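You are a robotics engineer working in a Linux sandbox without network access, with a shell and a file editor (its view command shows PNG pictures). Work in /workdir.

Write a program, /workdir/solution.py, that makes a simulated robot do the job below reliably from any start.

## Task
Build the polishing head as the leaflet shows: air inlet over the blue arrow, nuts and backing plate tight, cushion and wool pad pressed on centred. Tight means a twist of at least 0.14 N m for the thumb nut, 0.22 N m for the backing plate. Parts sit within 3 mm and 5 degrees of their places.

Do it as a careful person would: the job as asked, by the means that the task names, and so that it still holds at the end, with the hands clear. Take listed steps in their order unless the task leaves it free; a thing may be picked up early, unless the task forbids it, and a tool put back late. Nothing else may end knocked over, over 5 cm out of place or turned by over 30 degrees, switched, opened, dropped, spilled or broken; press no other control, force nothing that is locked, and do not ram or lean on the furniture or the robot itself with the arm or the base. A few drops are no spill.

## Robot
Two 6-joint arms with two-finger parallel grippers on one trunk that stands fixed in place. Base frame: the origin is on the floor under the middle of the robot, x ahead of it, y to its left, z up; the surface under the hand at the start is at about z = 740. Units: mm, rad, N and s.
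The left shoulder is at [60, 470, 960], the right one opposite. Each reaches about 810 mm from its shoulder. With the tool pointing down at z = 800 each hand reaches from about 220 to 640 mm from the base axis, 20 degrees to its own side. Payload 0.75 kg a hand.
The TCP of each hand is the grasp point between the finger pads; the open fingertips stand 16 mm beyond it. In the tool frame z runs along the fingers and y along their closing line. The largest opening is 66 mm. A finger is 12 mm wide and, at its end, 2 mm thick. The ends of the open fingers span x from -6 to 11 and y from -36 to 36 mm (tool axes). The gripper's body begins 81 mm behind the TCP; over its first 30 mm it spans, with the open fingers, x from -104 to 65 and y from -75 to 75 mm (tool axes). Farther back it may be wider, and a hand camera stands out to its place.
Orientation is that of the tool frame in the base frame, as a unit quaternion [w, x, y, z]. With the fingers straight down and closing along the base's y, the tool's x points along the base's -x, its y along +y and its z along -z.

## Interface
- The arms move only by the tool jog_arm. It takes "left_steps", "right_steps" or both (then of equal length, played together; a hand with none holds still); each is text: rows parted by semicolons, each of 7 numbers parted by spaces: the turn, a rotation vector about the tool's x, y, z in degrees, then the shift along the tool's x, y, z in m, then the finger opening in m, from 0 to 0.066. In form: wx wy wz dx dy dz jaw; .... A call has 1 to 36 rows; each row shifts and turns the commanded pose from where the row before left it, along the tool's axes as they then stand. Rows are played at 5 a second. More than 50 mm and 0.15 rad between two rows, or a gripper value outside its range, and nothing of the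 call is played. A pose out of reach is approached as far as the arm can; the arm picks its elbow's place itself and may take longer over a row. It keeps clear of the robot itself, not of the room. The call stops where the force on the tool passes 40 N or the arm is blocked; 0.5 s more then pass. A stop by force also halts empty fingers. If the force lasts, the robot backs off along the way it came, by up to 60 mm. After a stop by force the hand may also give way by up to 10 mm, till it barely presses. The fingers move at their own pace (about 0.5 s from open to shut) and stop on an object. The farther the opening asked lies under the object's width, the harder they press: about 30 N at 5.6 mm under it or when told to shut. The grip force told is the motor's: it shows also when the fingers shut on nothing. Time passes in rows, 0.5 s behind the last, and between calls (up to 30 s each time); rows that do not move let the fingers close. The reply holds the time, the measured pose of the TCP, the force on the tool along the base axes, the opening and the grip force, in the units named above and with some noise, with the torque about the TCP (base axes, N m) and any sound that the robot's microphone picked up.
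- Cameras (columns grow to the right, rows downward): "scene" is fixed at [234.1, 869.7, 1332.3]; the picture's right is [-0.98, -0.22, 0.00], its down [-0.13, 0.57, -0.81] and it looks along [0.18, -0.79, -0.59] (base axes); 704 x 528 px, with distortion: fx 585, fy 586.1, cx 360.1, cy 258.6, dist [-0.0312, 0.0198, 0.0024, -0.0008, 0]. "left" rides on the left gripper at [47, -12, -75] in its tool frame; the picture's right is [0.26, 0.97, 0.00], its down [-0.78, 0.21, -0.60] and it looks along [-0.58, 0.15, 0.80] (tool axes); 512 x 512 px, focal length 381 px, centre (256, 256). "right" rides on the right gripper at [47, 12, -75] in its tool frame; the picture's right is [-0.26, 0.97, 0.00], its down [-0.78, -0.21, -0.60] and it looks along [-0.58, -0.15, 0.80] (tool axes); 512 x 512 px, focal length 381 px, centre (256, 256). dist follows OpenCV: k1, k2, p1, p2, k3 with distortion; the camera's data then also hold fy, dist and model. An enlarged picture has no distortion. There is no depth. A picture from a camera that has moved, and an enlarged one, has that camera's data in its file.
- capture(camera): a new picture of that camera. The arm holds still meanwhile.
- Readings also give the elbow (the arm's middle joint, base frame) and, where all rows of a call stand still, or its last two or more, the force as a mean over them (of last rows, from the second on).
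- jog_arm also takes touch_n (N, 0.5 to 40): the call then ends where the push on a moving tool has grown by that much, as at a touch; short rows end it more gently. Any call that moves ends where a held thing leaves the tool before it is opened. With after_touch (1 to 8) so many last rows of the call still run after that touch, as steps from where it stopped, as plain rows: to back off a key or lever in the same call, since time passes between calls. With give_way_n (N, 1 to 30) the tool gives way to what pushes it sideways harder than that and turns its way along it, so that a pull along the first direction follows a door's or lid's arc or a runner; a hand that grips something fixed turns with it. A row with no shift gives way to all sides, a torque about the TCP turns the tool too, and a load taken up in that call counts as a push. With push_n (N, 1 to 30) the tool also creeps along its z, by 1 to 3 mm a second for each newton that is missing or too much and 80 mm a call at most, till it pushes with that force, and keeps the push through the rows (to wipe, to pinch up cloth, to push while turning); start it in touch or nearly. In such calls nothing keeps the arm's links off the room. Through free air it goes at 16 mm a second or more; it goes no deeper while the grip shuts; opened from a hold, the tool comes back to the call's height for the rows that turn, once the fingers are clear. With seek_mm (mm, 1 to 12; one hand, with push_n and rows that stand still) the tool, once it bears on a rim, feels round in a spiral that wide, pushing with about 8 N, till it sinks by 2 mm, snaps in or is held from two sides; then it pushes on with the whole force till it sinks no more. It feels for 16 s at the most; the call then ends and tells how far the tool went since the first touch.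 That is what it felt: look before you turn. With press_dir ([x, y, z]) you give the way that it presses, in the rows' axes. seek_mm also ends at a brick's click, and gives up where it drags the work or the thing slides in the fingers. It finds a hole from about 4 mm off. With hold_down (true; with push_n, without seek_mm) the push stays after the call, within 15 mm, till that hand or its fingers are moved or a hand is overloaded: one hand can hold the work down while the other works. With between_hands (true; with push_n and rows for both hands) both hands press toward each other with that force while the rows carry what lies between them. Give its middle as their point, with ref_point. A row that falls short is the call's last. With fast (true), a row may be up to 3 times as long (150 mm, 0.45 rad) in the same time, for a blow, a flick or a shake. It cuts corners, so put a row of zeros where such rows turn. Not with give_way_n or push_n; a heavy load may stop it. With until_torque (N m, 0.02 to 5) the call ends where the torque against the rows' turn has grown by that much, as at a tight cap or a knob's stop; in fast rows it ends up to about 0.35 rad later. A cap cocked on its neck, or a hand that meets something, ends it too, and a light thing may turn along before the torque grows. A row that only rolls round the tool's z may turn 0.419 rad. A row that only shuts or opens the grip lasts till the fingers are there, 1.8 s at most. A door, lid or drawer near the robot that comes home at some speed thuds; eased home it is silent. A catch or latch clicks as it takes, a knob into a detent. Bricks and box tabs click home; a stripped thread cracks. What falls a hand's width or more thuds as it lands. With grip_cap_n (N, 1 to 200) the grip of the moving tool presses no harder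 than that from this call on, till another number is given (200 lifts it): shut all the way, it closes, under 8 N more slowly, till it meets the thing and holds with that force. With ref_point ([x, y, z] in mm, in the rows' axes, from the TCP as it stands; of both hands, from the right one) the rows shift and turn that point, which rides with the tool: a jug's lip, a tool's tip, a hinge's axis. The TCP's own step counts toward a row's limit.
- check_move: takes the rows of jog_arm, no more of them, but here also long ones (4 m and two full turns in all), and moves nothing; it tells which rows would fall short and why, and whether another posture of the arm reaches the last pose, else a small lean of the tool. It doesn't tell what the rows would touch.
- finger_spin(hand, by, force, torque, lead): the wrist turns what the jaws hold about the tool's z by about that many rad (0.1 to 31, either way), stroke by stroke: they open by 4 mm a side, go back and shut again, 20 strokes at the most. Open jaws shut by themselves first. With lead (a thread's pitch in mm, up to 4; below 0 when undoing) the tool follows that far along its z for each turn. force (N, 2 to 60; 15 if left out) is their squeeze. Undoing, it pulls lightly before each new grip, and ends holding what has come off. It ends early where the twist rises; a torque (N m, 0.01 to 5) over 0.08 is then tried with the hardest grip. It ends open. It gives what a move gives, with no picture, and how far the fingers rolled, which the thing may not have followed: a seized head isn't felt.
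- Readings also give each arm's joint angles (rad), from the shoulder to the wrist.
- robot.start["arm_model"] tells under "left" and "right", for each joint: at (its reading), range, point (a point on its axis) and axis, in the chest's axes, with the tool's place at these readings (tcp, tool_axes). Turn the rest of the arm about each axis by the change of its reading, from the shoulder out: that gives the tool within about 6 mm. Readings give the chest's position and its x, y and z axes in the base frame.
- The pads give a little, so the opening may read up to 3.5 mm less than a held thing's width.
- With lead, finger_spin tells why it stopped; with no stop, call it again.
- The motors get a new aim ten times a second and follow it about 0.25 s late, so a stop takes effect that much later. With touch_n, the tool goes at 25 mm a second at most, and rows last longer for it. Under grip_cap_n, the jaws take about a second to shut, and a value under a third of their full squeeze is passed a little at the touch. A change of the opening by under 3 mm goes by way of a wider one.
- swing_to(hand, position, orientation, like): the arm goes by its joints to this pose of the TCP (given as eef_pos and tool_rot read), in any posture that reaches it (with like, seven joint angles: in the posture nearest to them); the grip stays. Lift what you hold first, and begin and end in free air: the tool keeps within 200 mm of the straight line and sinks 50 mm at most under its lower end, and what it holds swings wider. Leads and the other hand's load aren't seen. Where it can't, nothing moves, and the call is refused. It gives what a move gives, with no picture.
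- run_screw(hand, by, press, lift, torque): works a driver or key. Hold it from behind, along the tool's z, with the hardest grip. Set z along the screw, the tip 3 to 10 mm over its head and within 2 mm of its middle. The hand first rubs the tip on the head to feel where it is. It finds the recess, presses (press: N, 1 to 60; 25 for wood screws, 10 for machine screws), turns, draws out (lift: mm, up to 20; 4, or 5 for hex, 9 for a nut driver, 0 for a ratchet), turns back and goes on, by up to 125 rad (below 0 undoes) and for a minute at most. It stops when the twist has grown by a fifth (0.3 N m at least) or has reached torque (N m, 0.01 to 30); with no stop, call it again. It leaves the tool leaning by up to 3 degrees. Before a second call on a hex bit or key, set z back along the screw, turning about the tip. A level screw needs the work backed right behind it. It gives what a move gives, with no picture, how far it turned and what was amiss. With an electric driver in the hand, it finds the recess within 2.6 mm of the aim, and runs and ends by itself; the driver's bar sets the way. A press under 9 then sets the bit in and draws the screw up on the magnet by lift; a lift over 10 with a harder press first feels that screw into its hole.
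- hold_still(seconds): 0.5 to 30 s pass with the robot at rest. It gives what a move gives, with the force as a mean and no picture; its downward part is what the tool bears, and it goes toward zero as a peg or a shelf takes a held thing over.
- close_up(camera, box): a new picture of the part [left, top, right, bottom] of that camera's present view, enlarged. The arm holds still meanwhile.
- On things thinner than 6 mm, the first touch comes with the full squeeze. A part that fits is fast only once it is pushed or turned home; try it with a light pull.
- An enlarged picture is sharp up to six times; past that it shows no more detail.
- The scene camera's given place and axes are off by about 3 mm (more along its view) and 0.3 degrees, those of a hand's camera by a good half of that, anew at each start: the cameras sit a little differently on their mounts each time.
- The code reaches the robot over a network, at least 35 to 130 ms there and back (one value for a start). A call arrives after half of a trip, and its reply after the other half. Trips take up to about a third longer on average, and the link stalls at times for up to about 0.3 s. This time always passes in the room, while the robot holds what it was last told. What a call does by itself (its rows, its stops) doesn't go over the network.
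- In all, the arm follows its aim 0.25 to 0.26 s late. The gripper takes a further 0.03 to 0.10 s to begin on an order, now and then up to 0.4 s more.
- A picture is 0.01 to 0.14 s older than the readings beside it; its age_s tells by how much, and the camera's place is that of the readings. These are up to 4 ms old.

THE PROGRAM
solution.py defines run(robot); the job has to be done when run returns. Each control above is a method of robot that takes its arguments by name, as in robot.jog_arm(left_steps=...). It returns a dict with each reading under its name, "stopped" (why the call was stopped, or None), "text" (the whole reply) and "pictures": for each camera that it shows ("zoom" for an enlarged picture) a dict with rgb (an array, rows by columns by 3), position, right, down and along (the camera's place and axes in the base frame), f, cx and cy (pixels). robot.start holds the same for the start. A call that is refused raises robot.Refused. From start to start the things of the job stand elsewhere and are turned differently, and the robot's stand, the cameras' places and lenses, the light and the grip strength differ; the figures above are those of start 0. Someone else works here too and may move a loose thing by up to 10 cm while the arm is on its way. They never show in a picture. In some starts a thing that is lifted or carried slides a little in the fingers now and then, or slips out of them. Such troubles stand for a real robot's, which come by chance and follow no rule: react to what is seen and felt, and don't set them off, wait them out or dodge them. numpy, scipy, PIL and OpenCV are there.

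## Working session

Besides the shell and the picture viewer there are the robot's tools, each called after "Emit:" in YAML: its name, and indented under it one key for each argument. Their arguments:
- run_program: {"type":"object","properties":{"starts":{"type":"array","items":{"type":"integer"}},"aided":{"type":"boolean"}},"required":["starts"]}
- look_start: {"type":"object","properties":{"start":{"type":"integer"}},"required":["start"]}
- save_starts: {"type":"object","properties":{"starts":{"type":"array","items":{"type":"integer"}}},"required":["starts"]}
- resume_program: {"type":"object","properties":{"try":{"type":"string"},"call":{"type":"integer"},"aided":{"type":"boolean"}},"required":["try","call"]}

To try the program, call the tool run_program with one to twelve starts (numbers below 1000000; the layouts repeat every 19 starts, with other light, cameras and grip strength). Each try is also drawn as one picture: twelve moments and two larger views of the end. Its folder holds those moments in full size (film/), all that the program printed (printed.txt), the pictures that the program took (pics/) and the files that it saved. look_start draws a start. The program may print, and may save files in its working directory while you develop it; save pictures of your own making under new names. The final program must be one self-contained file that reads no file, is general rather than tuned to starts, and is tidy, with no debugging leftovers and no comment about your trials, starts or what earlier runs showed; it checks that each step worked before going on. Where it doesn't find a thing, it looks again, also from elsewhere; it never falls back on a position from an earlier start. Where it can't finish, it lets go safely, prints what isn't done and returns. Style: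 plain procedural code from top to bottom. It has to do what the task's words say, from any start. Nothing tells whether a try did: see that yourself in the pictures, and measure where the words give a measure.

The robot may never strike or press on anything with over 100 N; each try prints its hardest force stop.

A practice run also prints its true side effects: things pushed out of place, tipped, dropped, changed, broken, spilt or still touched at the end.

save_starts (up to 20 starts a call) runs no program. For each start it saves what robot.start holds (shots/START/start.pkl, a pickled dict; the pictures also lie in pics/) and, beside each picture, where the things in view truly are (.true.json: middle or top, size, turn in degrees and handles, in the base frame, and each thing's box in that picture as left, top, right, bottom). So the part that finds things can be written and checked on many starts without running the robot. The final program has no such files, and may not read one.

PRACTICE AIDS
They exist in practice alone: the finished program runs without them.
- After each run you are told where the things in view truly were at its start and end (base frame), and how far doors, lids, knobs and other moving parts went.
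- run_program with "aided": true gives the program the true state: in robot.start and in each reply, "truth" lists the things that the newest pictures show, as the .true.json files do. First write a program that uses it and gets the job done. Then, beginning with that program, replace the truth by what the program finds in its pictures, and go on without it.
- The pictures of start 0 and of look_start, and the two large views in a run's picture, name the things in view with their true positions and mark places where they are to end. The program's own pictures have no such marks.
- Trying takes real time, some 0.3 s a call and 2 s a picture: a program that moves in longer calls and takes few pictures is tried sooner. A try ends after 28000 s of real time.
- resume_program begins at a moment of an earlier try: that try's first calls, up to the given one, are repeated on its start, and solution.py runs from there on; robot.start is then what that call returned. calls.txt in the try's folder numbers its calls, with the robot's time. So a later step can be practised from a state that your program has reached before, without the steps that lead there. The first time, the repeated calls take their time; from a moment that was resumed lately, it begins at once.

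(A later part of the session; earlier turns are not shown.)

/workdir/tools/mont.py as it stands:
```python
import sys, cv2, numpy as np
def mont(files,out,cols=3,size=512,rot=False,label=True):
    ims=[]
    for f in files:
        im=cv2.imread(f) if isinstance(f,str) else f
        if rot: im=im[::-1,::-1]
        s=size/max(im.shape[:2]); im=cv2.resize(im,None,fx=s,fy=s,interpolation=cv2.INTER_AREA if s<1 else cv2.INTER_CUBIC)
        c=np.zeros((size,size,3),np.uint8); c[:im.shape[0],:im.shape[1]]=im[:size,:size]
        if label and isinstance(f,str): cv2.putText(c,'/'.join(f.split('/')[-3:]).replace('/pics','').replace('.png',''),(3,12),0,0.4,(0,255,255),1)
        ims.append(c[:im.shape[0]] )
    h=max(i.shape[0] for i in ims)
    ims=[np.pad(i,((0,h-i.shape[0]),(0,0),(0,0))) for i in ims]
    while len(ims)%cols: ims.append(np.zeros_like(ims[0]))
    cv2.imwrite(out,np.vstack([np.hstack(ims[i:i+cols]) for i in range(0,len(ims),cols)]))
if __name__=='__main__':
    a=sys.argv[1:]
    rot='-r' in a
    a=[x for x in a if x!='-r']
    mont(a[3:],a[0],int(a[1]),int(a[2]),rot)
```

View /tmp/a.png

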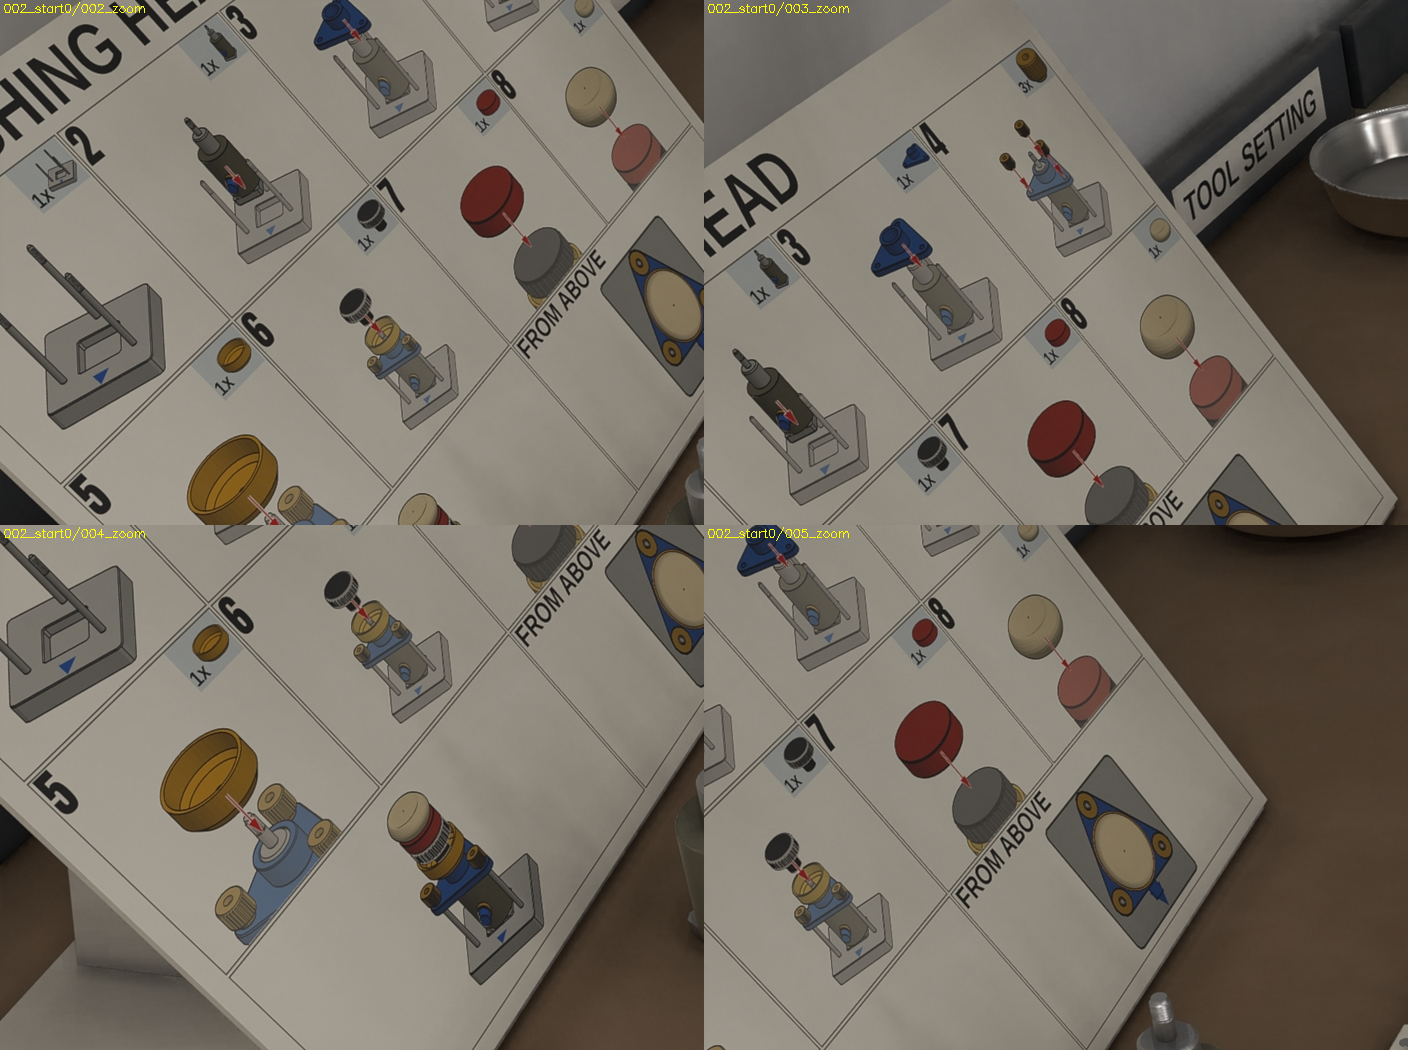

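View /tmp/b.png

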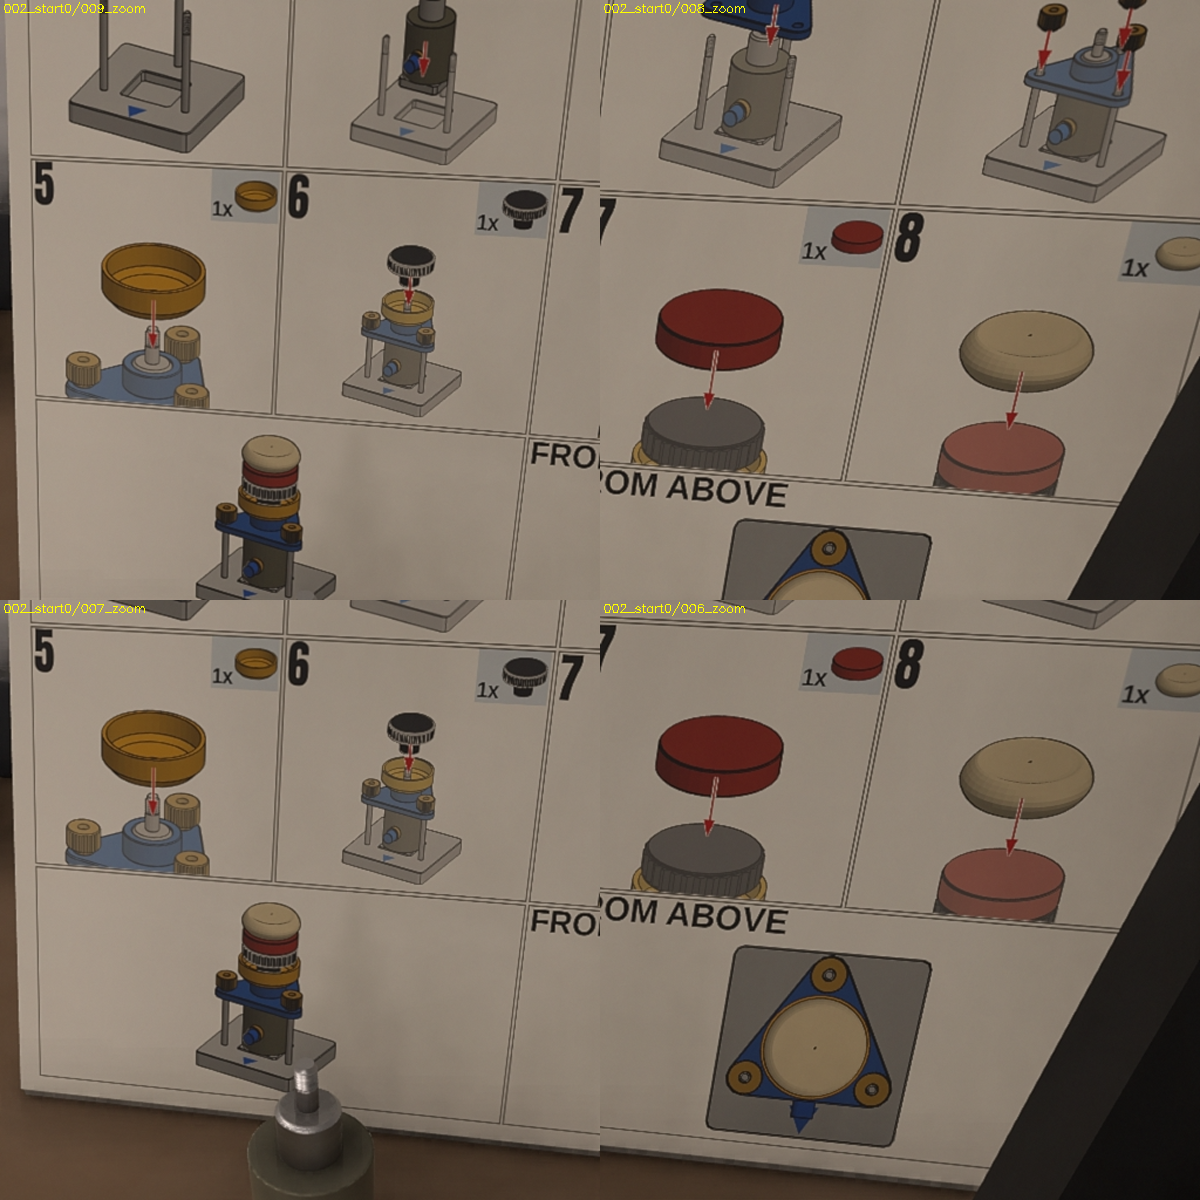

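View /tmp/c.png

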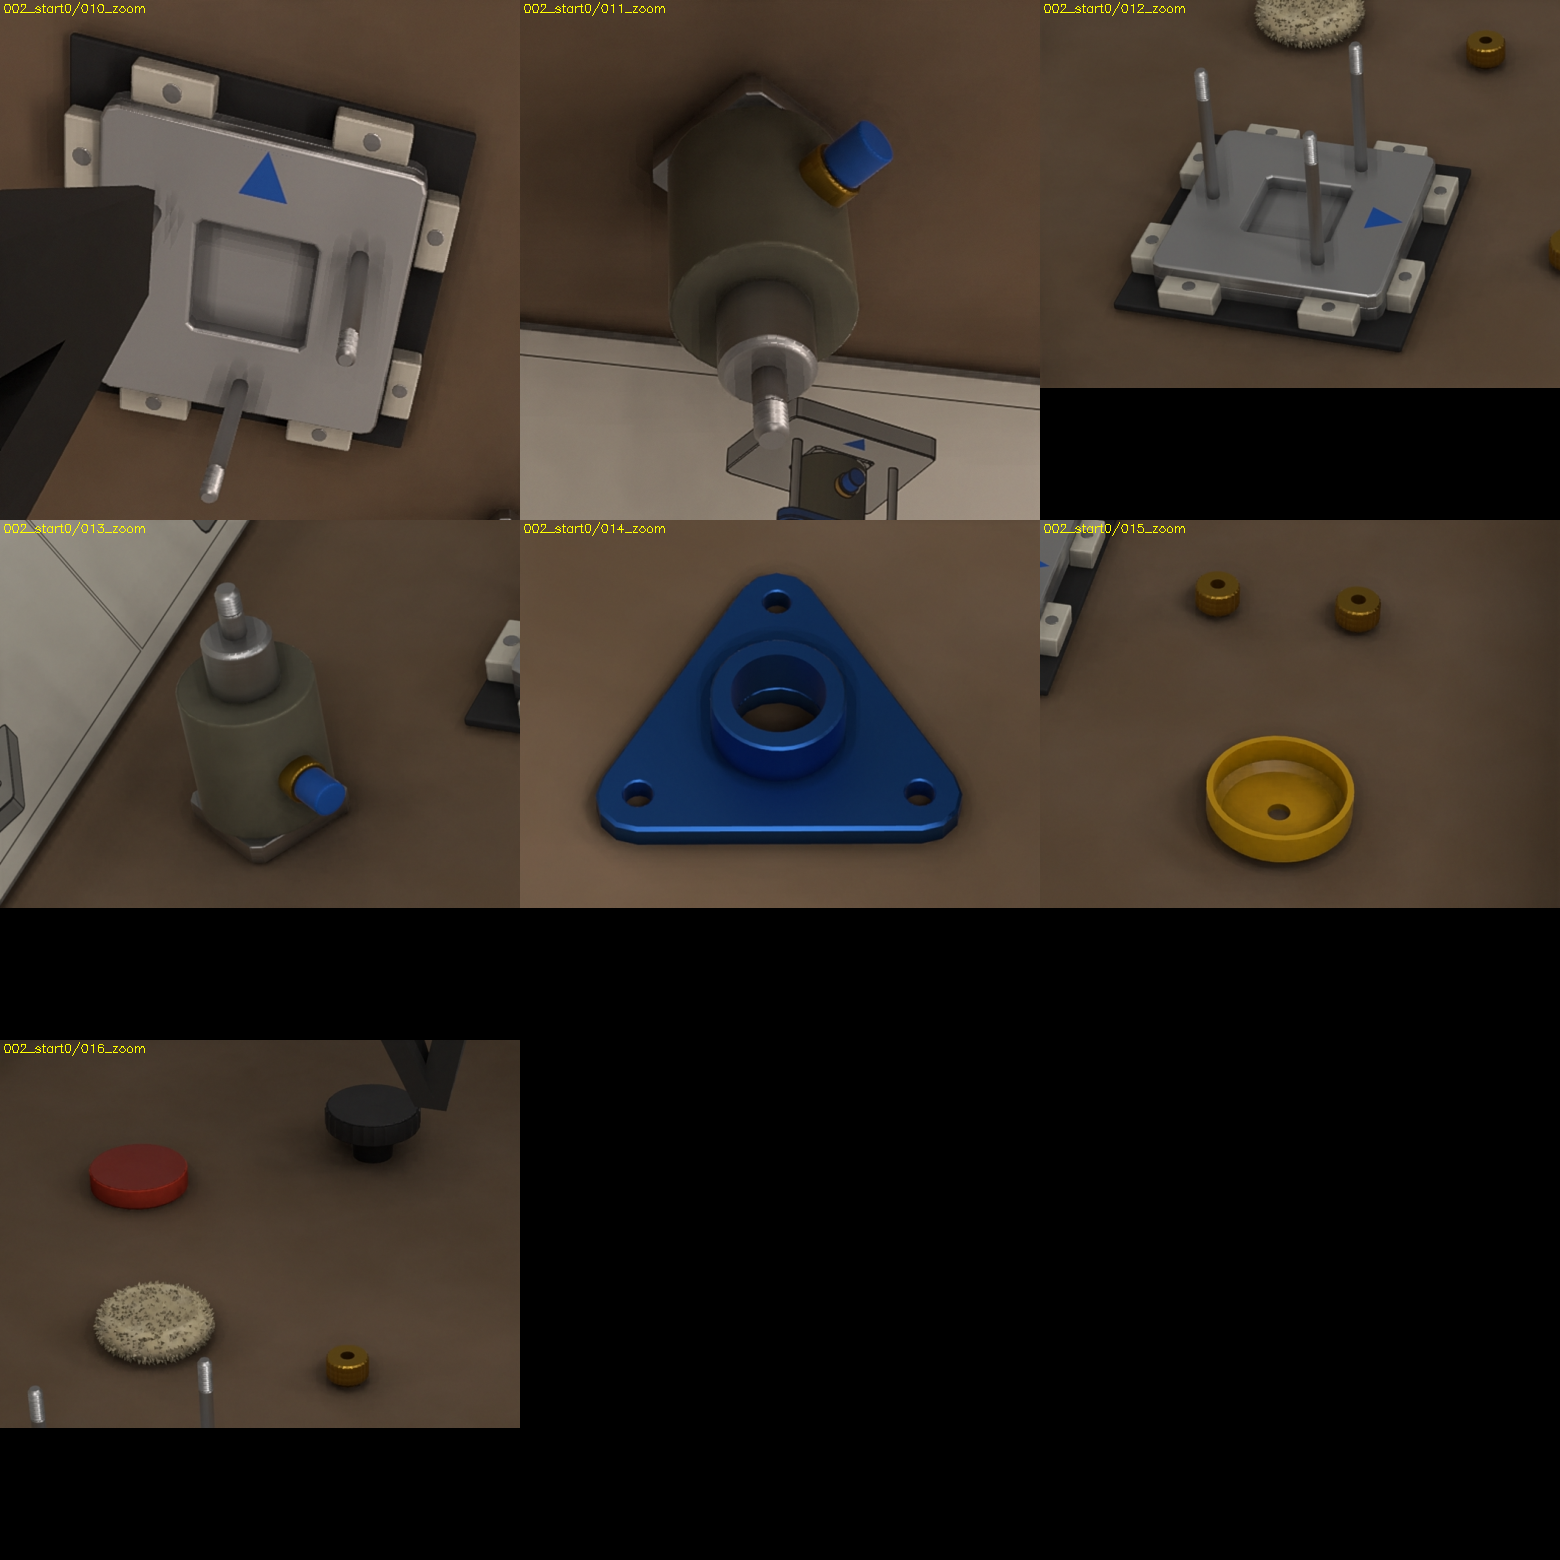

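```bash
cd /workdir; python3 tools/mont.py /tmp/a.png 4 480 $(for i in 1 2 3 4 5 6 7 8 9 10 11 12 13 14 15 16 17 18; do echo shots/$i/pics/000_scene.png; done); python3 - <<'E'
import json,pickle,numpy as np
for i in range(19):
    T={}
    for c in ['scene','left','right']:
        for t in json.load(open(f'shots/{i}/pics/000_{c}.true.json'))['things']:
            T[(t['name'],tuple(t['centre']))]=t
    s=pickle.load(open(f'shots/{i}/start.pkl','rb'))
    print(i,' | '.join(f"{t['name'].split()[0][:4]}{t['name'].split()[-1][:2]} {t['centre'][0]:.0f},{t['centre'][1]:.0f}"+(f",{t['yaw']:.0f}" if t['name'] in('air motor','clamp flange','mounting flange') else '') for t in sorted(T.values(),key=lambda t:t['name'])), len(T))
    print('   ',sorted(set((t['name'][:5],tuple(t['size']),tuple(t['foot_top_z'])) for t in T.values())) if i<3 else [t['foot_top_z'] for t in T.values() if t['name']=='mounting flange'], s['pictures']['scene']['position'],s['left_eef_pos'],s['right_eef_pos'])
E
```

```text
0 airmo 595,296,-120 | backpl 477,-209 | clamfl 343,428,-47 | foamcu 590,-146 | mounfl 490,170,-90 | smalpa 538,-5 | splagu 317,284 | thumnu 366,161 | thumnu 440,11 | thumnu 304,158 10
    [('air m', (45.0, 62.0, 97.0), (740.0, 837.0)), ('backi', (52.0, 52.0, 30.0), (740.0, 770.0)), ('clamp', (90.0, 81.0, 19.0), (740.0, 759.0)), ('foam ', (52.0, 52.0, 12.0), (740.0, 752.0)), ('mount', (104.0, 104.0, 83.0), (744.0, 827.0)), ('small', (58.0, 58.0, 18.0), (740.0, 758.0)), ('splas', (58.0, 58.0, 17.0), (740.0, 757.0)), ('thumb', (20.0, 19.0, 14.0), (740.0, 754.0))] [ 234.1  869.7 1332.3] [357.2, 216.4, 1023.7] [347.0, -60.5, 1014.0]
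1 airmo 341,15,120 | backpl 485,-306 | clamfl 329,203,-56 | foamcu 263,-196 | mounfl 490,-80,-90 | smalpa 620,-163 | splagu 586,220 | thumnu 477,124 | thumnu 558,68 | thumnu 458,-391 10
    [('air m', (45.0, 62.0, 97.0), (740.0, 837.0)), ('backi', (52.0, 52.0, 30.0), (740.0, 770.0)), ('clamp', (90.0, 81.0, 19.0), (740.0, 759.0)), ('foam ', (52.0, 52.0, 12.0), (740.0, 752.0)), ('mount', (104.0, 104.0, 83.0), (744.0, 827.0)), ('small', (58.0, 58.0, 18.0), (740.0, 758.0)), ('splas', (58.0, 58.0, 17.0), (740.0, 757.0)), ('thumb', (20.0, 19.0, 14.0), (740.0, 754.0))] [ 264.  -105.9 1786.6] [267.1, 111.3, 1062.8] [321.4, -145.2, 1002.1]
2 airmo 491,-222,-45 | backpl 381,-124 | clamfl 638,165,-54 | foamcu 281,-135 | leafle 776,-164 | mounfl 490,-80,-90 | smalpa 393,-380 | splagu 454,194 | thumnu 588,-179 | thumnu 487,77 | thumnu 350,-42 11
    [('air m', (45.0, 62.0, 97.0), (740.0, 837.0)), ('backi', (52.0, 52.0, 30.0), (740.0, 770.0)), ('clamp', (90.0, 81.0, 19.0), (740.0, 759.0)), ('foam ', (52.0, 52.0, 12.0), (740.0, 752.0)), ('leafl', (420.0, 193.0, 265.0), (740.0, 1005.0)), ('mount', (104.0, 104.0, 83.0), (744.0, 827.0)), ('small', (58.0, 58.0, 18.0), (740.0, 758.0)), ('splas', (58.0, 58.0, 17.0), (740.0, 757.0)), ('thumb', (20.0, 19.0, 14.0), (740.0, 754.0))] [ 211.6 -225.8 1796.6] [341.0, 88.9, 986.6] [438.3, -336.7, 977.7]
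3 airmo 626,87,156 | backpl 608,282 | clamfl 377,371,93 | foamcu 522,-67 | mounfl 490,120,-90 | smalpa 538,-182 | splagu 741,380 | thumnu 456,-220 | thumnu 391,292 | thumnu 298,-46 10
    [[744.0, 827.0]] [ 207.5 -903.9 1696.4] [341.9, 239.7, 999.1] [350.9, -40.1, 1012.4]
4 airmo 346,194,13 | backpl 545,339 | clamfl 421,434,-58 | foamcu 573,3 | mounfl 490,170,-90 | smalpa 472,-115 | splagu 611,218 | thumnu 381,115 | thumnu 567,81 | thumnu 431,-15 10
    [[744.0, 827.0]] [ 199.3  349.1 1705.1] [320.4, 315.0, 1058.2] [352.0, -9.6, 975.8]
5 airmo 300,241,54 | backpl 590,-204 | clamfl 313,72,-138 | foamcu 480,-454 | leafle 772,93 | mounfl 490,20,-90 | smalpa 380,-105 | splagu 457,356 | thumnu 522,-140 | thumnu 568,-79 | thumnu 528,-93 11
    [[744.0, 827.0]] [ 226.8 -153.7 1841.7] [453.5, 298.0, 1008.2] [275.1, -88.0, 1054.8]
6 airmo 602,255,-121 | backpl 540,-252 | clamfl 454,395,-85 | foamcu 613,9 | mounfl 490,120,-90 | smalpa 518,-167 | splagu 338,227 | thumnu 455,-68 | thumnu 344,52 | thumnu 379,-137 10
    [[744.0, 827.0]] [ 186.3  228.4 1751.3] [325.3, 138.0, 1038.9] [335.0, -108.8, 1008.1]
7 airmo 440,247,129 | backpl 401,-34 | clamfl 457,417,75 | foamcu 618,55 | mounfl 490,120,-90 | smalpa 567,-179 | splagu 578,407 | thumnu 310,237 | thumnu 522,-54 | thumnu 588,-19 10
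    [[744.0, 827.0]] [ 238.4  361.7 1711.4] [306.4, 176.8, 1060.7] [333.1, -114.8, 1008.6]
8 airmo 590,-59,145 | backpl 534,209 | clamfl 663,388,-121 | foamcu 405,-37 | mounfl 490,70,-90 | smalpa 303,-102 | splagu 345,72 | thumnu 484,-111 | thumnu 493,-180 | thumnu 628,-203 10
    [[744.0, 827.0]] [ 239.2   89.3 1843.2] [334.2, 113.4, 1011.3] [274.6, -88.2, 1059.5]
9 airmo 415,348,6 | backpl 475,-18 | clamfl 609,176,-176 | foamcu 615,-127 | mounfl 490,120,-90 | smalpa 505,-224 | splagu 525,309 | thumnu 608,76 | thumnu 397,-28 | thumnu 507,241 10
    [[744.0, 827.0]] [ 242.5  100.4 1747.6] [332.0, 253.5, 1071.2] [345.4, -68.4, 985.6]
10 airmo 342,68,-136 | backpl 514,4 | clamfl 544,322,176 | foamcu 506,-230 | leafle 780,204 | mounfl 490,120,-90 | smalpa 440,-102 | splagu 430,280 | thumnu 512,-84 | thumnu 562,205 | thumnu 380,-189 11
    [[744.0, 827.0]] [ 183.8 -281.9 2070.4] [400.5, 270.9, 992.2] [343.0, -80.1, 1009.3]
11 airmo 361,54,17 | backpl 618,141 | clamfl 605,258,160 | foamcu 430,-125 | mounfl 490,70,-90 | smalpa 561,-181 | splagu 342,224 | thumnu 538,-64 | thumnu 556,167 | thumnu 590,74 10
    [[744.0, 827.0]] [ 258.7 -110.4 1757.8] [400.1, 233.2, 1033.5] [280.9, -62.2, 1053.3]
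12 airmo 333,81,-42 | backpl 504,213 | clamfl 666,339,-150 | foamcu 629,105 | mounfl 490,70,-90 | smalpa 562,-169 | splagu 355,404 | thumnu 363,5 | thumnu 440,-97 | thumnu 405,-178 10
    [[744.0, 827.0]] [ 221.7  393.1 1764. ] [395.1, 243.5, 1009.4] [285.7, -42.5, 1080.5]
13 airmo 425,283,91 | backpl 454,202 | clamfl 549,404,-23 | foamcu 519,-126 | mounfl 490,20,-90 | smalpa 515,-384 | splagu 553,254 | thumnu 658,-145 | thumnu 385,-157 | thumnu 514,-246 10
    [[744.0, 827.0]] [ 170.4  225.6 1819. ] [322.5, 143.7, 1042.5] [330.8, -122.3, 1038.7]
14 airmo 355,127,169 | backpl 551,-184 | clamfl 427,315,-34 | foamcu 448,-328 | mounfl 490,70,-90 | smalpa 612,-284 | splagu 593,197 | thumnu 380,-31 | thumnu 570,-93 | thumnu 573,-39 10
    [[744.0, 827.0]] [ 158.6  116.  1749.1] [323.6, 141.2, 1025.5] [373.9, -183.1, 986.8]
15 airmo 481,286,107 | backpl 376,77 | clamfl 507,424,8 | foamcu 616,159 | mounfl 490,120,-90 | smalpa 515,-151 | splagu 339,175 | thumnu 396,3 | thumnu 396,-44 | thumnu 608,238 10
    [[744.0, 827.0]] [ 276.6  167.1 1771.4] [357.7, 215.1, 1054.7] [285.4, -43.8, 1057.2]
16 airmo 640,243,-134 | backpl 502,44 | clamfl 526,147,-84 | foamcu 491,-336 | leafle 796,-179 | mounfl 490,-80,-90 | smalpa 508,-242 | splagu 645,99 | thumnu 407,49 | thumnu 381,-287 | thumnu 400,-171 11
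    [[744.0, 827.0]] [ 289.5 -346.7 1747.4] [269.0, 106.5, 1069.5] [382.2, -166.3, 978.8]
17 airmo 348,99,120 | backpl 492,42 | clamfl 474,386,79 | foamcu 618,75 | mounfl 490,170,-90 | smalpa 491,-238 | splagu 612,419 | thumnu 587,321 | thumnu 553,56 | thumnu 541,-62 10
    [[744.0, 827.0]] [ 121.5  129.2 2173.2] [363.8, 205.7, 1048.6] [348.1, -56.0, 1024.1]
18 airmo 365,410,-66 | backpl 484,30 | clamfl 542,497,9 | foamcu 375,47 | mounfl 490,170,-90 | smalpa 531,-177 | splagu 539,304 | thumnu 636,-93 | thumnu 534,-106 | thumnu 607,-223 10
    [[744.0, 827.0]] [  73.7  300.2 2129.4] [340.7, 242.8, 1076.4] [279.0, -72.6, 1072.4]
```

View /tmp/a.png

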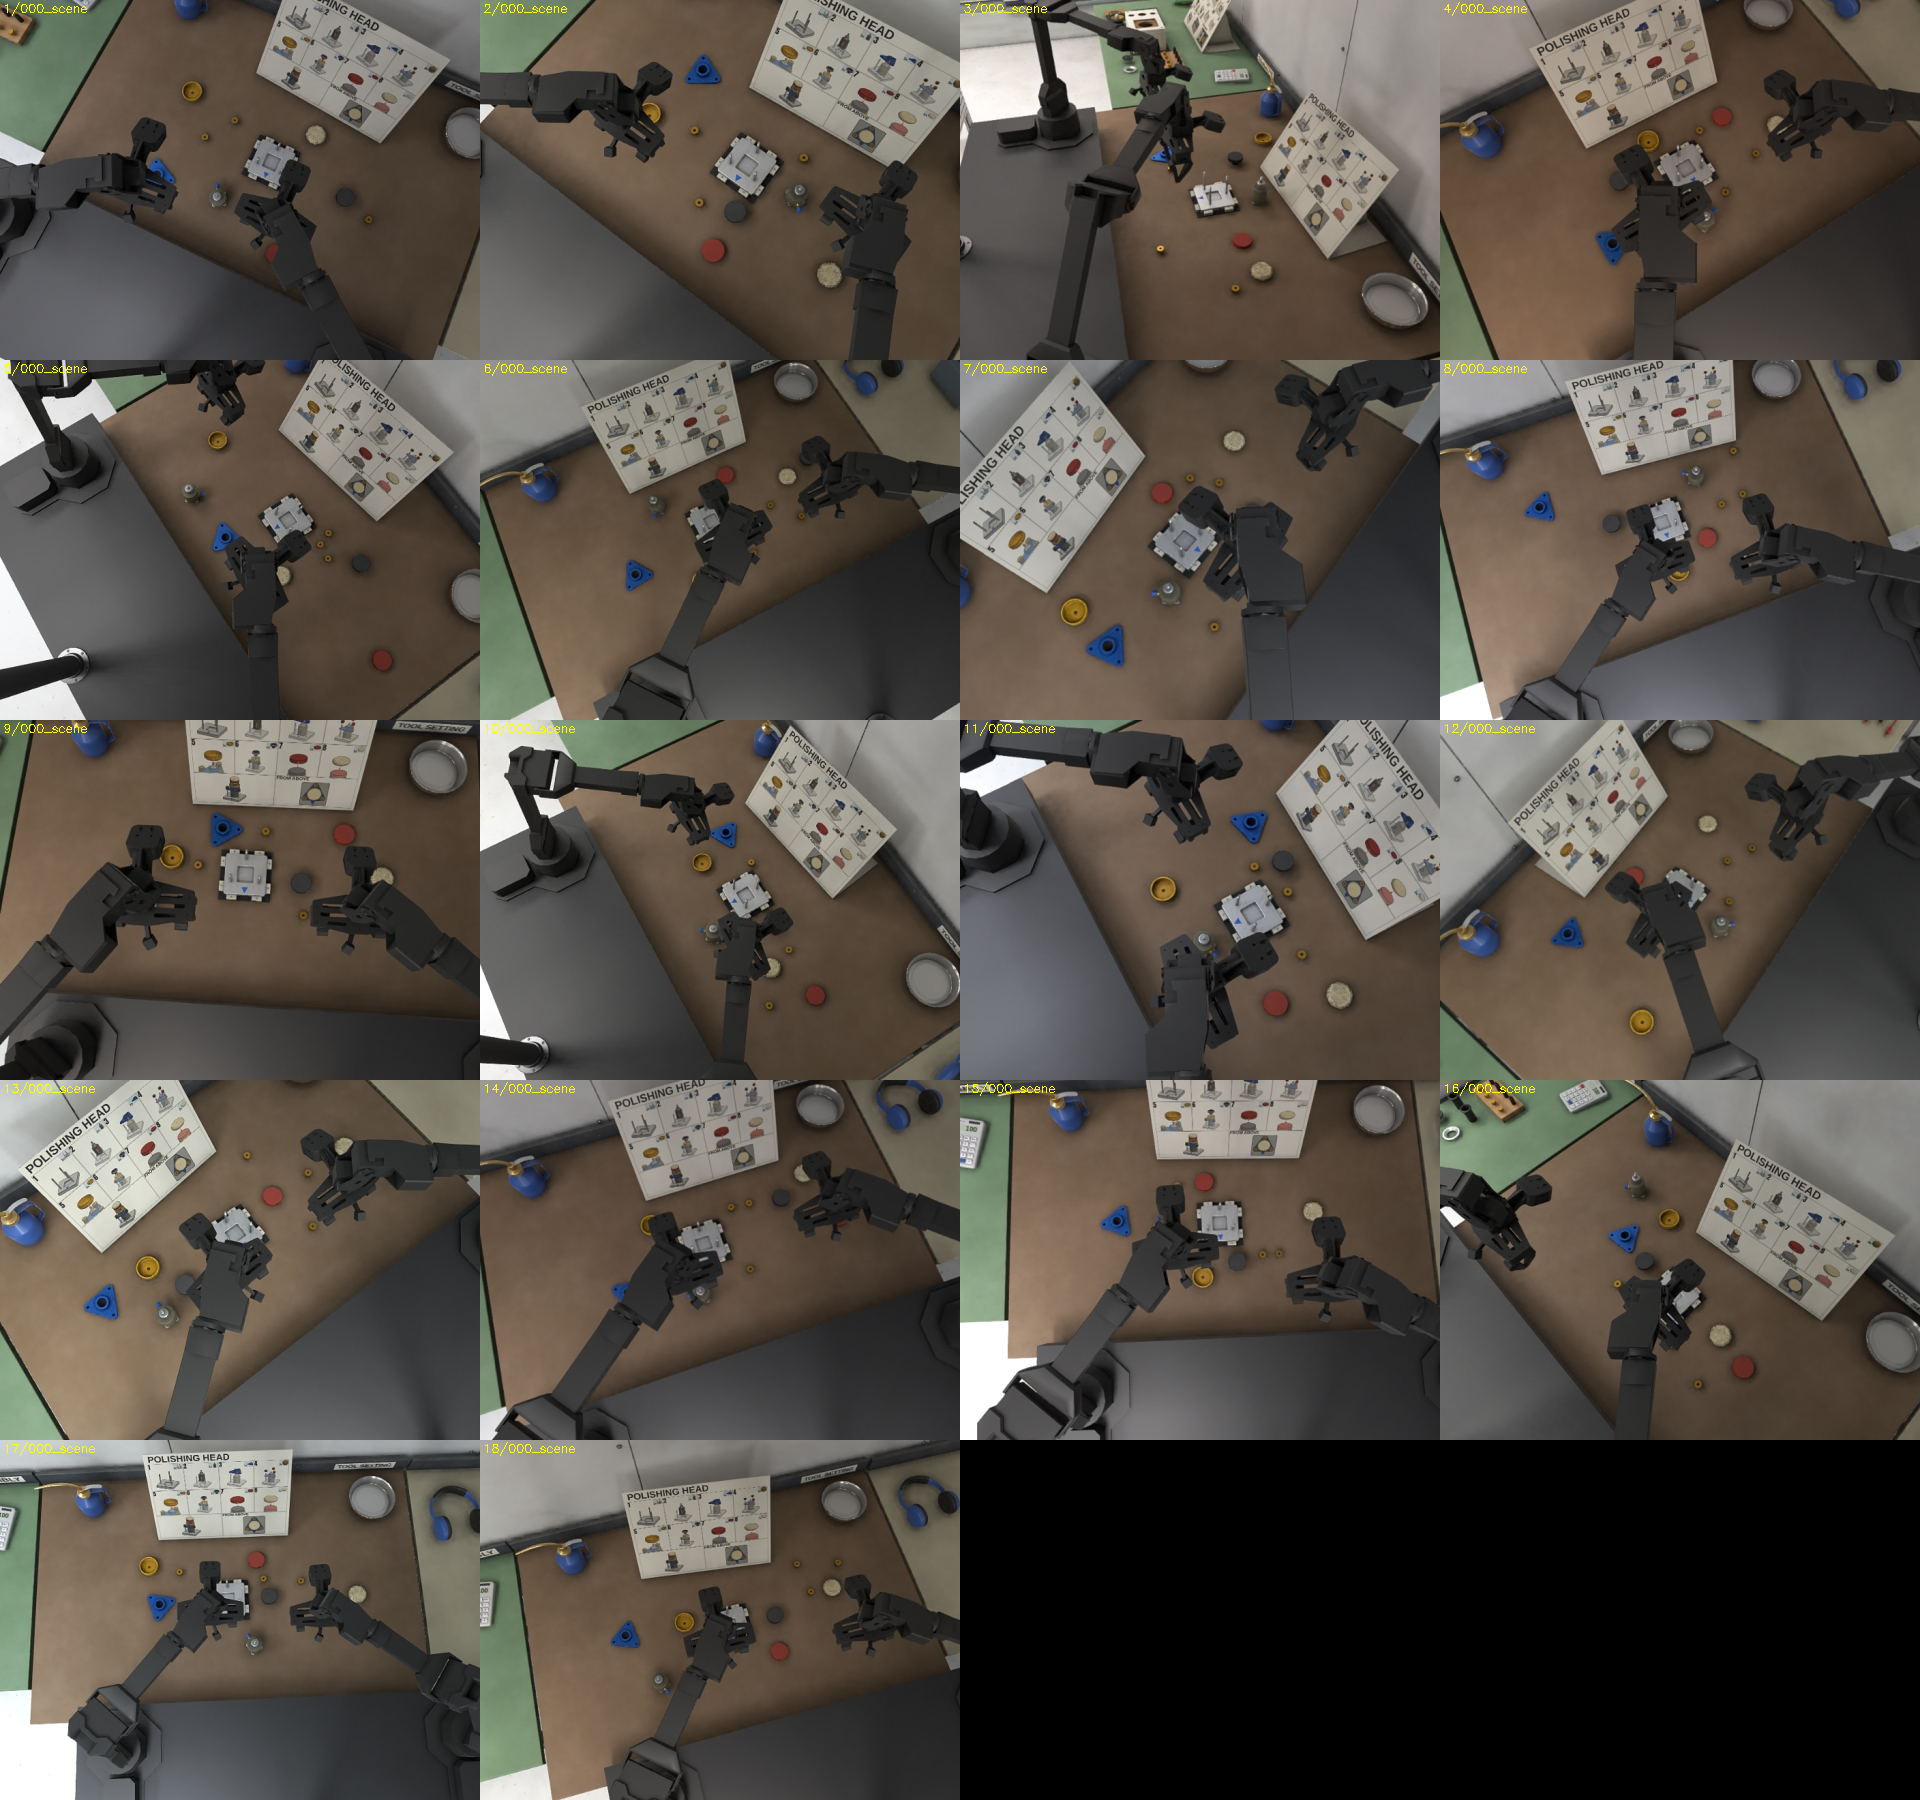

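```bash
cd /workdir; cat > solution.py <<'E'
import numpy as np, time
from scipy.spatial.transform import Rotation as Rot
np.set_printoptions(precision=2,suppress=True,linewidth=200)
def show(tag,r,h='left'):
    q=r[h+'_tool_rot']; R=Rot.from_quat([q[1],q[2],q[3],q[0]])
    print(tag,'t',r['t'],'p',np.array(r[h+'_eef_pos']),'rot',(R*Rot.from_rotvec([0,np.pi,0])).as_rotvec(degrees=True),'F',np.array(r[h+'_force']),'T',np.array(r[h+'_torque']),'q',r[h+'_joint angles'],r['stopped'],list(r.get('pictures',{})))
def run(robot):
    show('s',robot.start)
    t=time.time()
    r=robot.jog_arm(left_steps='0 0 0 0 0 0 0.066'); show('zero',r); print(r['text']); print({k:type(v) for k,v in r.items()}, time.time()-t)
    for i in range(2):
        r=robot.jog_arm(left_steps='0 0 0 0 0 0 0.066'); show('zero',r)
    r=robot.jog_arm(left_steps=';'.join(['0 0 0 -0.025 0 0.02 0.066']*4)); show('big',r)
    r=robot.hold_still(seconds=1); show('hold',r); print(r['text'])
    r=robot.jog_arm(left_steps='0 0 0 0 0 0 0.066'); show('zero',r)
    for ax in range(3):
      for s in [1,-1]:
        for i in range(6):
            d=np.zeros(3); d[ax]=0.001*s*(1 if ax<2 else -1)
            r=robot.jog_arm(left_steps='0 0 0 %f %f %f 0.066'%tuple(d)); show('ax%d %d'%(ax,s),r)
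    print(time.time()-t)
    r=robot.check_move(left_steps='0 0 0 -0.3 0 0 0.066'); print(r['text'], r.keys())
    r=robot.capture(camera='left'); print(r['text'], r.keys()); print(time.time()-t)
E
```

```text
(no output)
```

Emit:
run_program:
  starts: [0]

```text
start 0: the program ran to its end; ended at 37 s after 44 calls; force stops 0; side effects: none; picture: runs/003_start0/film.png
truly, at the start (base frame, mm): air motor middle [595.0, 296.0, 788.0], turned -120.0 degrees; clamp flange middle [343.0, 428.0, 749.0], turned -47.0 degrees; splash guard middle [317.0, 284.0, 748.0], turned 69.0 degrees; thumb nut middle [366.0, 161.0, 747.0], turned 175.0 degrees; thumb nut middle [440.0, 11.0, 747.0], turned 155.0 degrees; thumb nut middle [304.0, 158.0, 747.0], turned -136.0 degrees; backing plate middle [477.0, -209.0, 755.0], turned -76.0 degrees; foam cushion middle [590.0, -146.0, 746.0], turned -163.0 degrees; small wool pad middle [538.0, -5.0, 749.0], turned 167.0 degrees; mounting flange middle [490.0, 170.0, 786.0], turned -90.0 degrees
truly, at the end (base frame, mm): air motor middle [595.0, 296.0, 788.0], turned -120.0 degrees; clamp flange middle [343.0, 428.0, 749.0], turned -47.0 degrees; splash guard middle [317.0, 284.0, 748.0], turned 69.0 degrees; thumb nut middle [366.0, 161.0, 747.0], turned 175.0 degrees; thumb nut middle [440.0, 11.0, 747.0], turned 155.0 degrees; thumb nut middle [304.0, 158.0, 747.0], turned -136.0 degrees; backing plate middle [477.0, -209.0, 755.0], turned -76.0 degrees; foam cushion middle [590.0, -146.0, 746.0], turned -163.0 degrees; small wool pad middle [538.0, -5.0, 749.0], turned 167.0 degrees; mounting flange middle [490.0, 170.0, 786.0], turned -90.0 degrees; leaflet middle [772.0, 239.0,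 873.0], turned -86.0 degrees
 944.5] rot [ 0.23  0.57 -0.23] F [-4.7  3.2 -0.9] T [-0.05 -0.13 -0.01] q [0.562, 0.429, 0.0, 1.356, 0.003, 1.368, 0.557] None []
ax1 -1 t 26.4 p [457.2 218.4 944. ] rot [ 0.23  0.57 -0.23] F [-4.4  2.8 -1.5] T [-0.03 -0.1  -0.03] q [0.564, 0.431, 0.0, 1.354, 0.003, 1.368, 0.559] None []
ax2 1 t 27.2 p [457.1 218.4 944. ] rot [ 0.23  0.69 -0.23] F [-2.1  1.9 -0.4] T [-0.07 -0.14 -0.05] q [0.564, 0.433, 0.0, 1.353, 0.003, 1.37, 0.559] None []
ax2 1 t 28.0 p [456.7 218.6 944.1] rot [ 0.46  0.8  -0.23] F [-3.9  2.7 -1.3] T [-0.02 -0.14  0.01] q [0.564, 0.433, 0.0, 1.353, 0.003, 1.374, 0.559] None []
ax2 1 t 29.0 p [456.7 218.6 944.1] rot [ 0.46  0.92 -0.23] F [-2.5  1.2 -0.7] T [-0.07 -0.11 -0.02] q [0.564, 0.433, 0.0, 1.353, 0.003, 1.375, 0.559] None []
ax2 1 t 29.8 p [456.5 218.9 945. ] rot [ 0.46  1.03 -0.23] F [-4.   1.8 -1.3] T [-0.07 -0.11  0.  ] q [0.564, 0.433, 0.0, 1.349, 0.003, 1.379, 0.559] None []
ax2 1 t 30.7 p [456.7 218.4 946.5] rot [ 0.46  0.92 -0.23] F [-2.   1.7 -1.6] T [-0.05 -0.12 -0.03] q [0.564, 0.433, 0.0, 1.344, 0.003, 1.384, 0.559] None []
ax2 1 t 31.6 p [456.4 218.5 946.6] rot [ 0.46  1.03 -0.23] F [-2.4  2.  -1.6] T [-0.03 -0.14  0.  ] q [0.564, 0.433, 0.0, 1.344, 0.003, 1.386, 0.559] None []
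ax2 -1 t 32.4 p [456.7 218.3 947. ] rot [ 0.46  1.03 -0.23] F [-3.5  1.7 -1.5] T [-0.03 -0.09  0.  ] q [0.564, 0.433, 0.0, 1.342, 0.003, 1.386, 0.559] None []
ax2 -1 t 33.2 p [456.8 218.3 947. ] rot [ 0.46  1.03 -0.23] F [-2.5  1.7 -0.6] T [ 0.01 -0.05  0.  ] q [0.564, 0.433, 0.0, 1.342, 0.003, 1.386, 0.56] None []
ax2 -1 t 34.1 p [456.8 218.2 947.1] rot [ 0.46  0.92 -0.23] F [-1.4  0.6 -0.3] T [ 0.05  0.08 -0.05] q [0.564, 0.433, 0.0, 1.342, 0.003, 1.386, 0.56] None []
ax2 -1 t 34.9 p [457.5 217.7 947. ] rot [ 0.34  0.8  -0.23] F [ 0.1 -0.5  0.8] T [ 0.07  0.11 -0.03] q [0.565, 0.433, 0.0, 1.342, 0.003, 1.382, 0.56] None []
ax2 -1 t 35.8 p [458.  217.3 946.6] rot [ 0.23  0.57 -0.23] F [ 2.4 -0.6  1.7] T [ 0.08  0.09 -0.02] q [0.565, 0.433, 0.0, 1.342, 0.003, 1.377, 0.56] None []
ax2 -1 t 36.6 p [458.3 217.  946.6] rot [ 0.11  0.46 -0.23] F [ 0.9 -0.5  1.5] T [ 0.1   0.1  -0.02] q [0.565, 0.433, 0.0, 1.344, 0.003, 1.375, 0.56] None []
16.091328859329224
left hand would fall short: row 1 (row 1: the arm is stretched; short by 184.0 mm and 0.0 rad; no clear posture reaches the last pose from here) dict_keys(['stopped', 'text', 'left hand would fall short', 'pictures'])
taken dict_keys(['stopped', 'text', 'taken', 'pictures'])
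16.992176294326782
```

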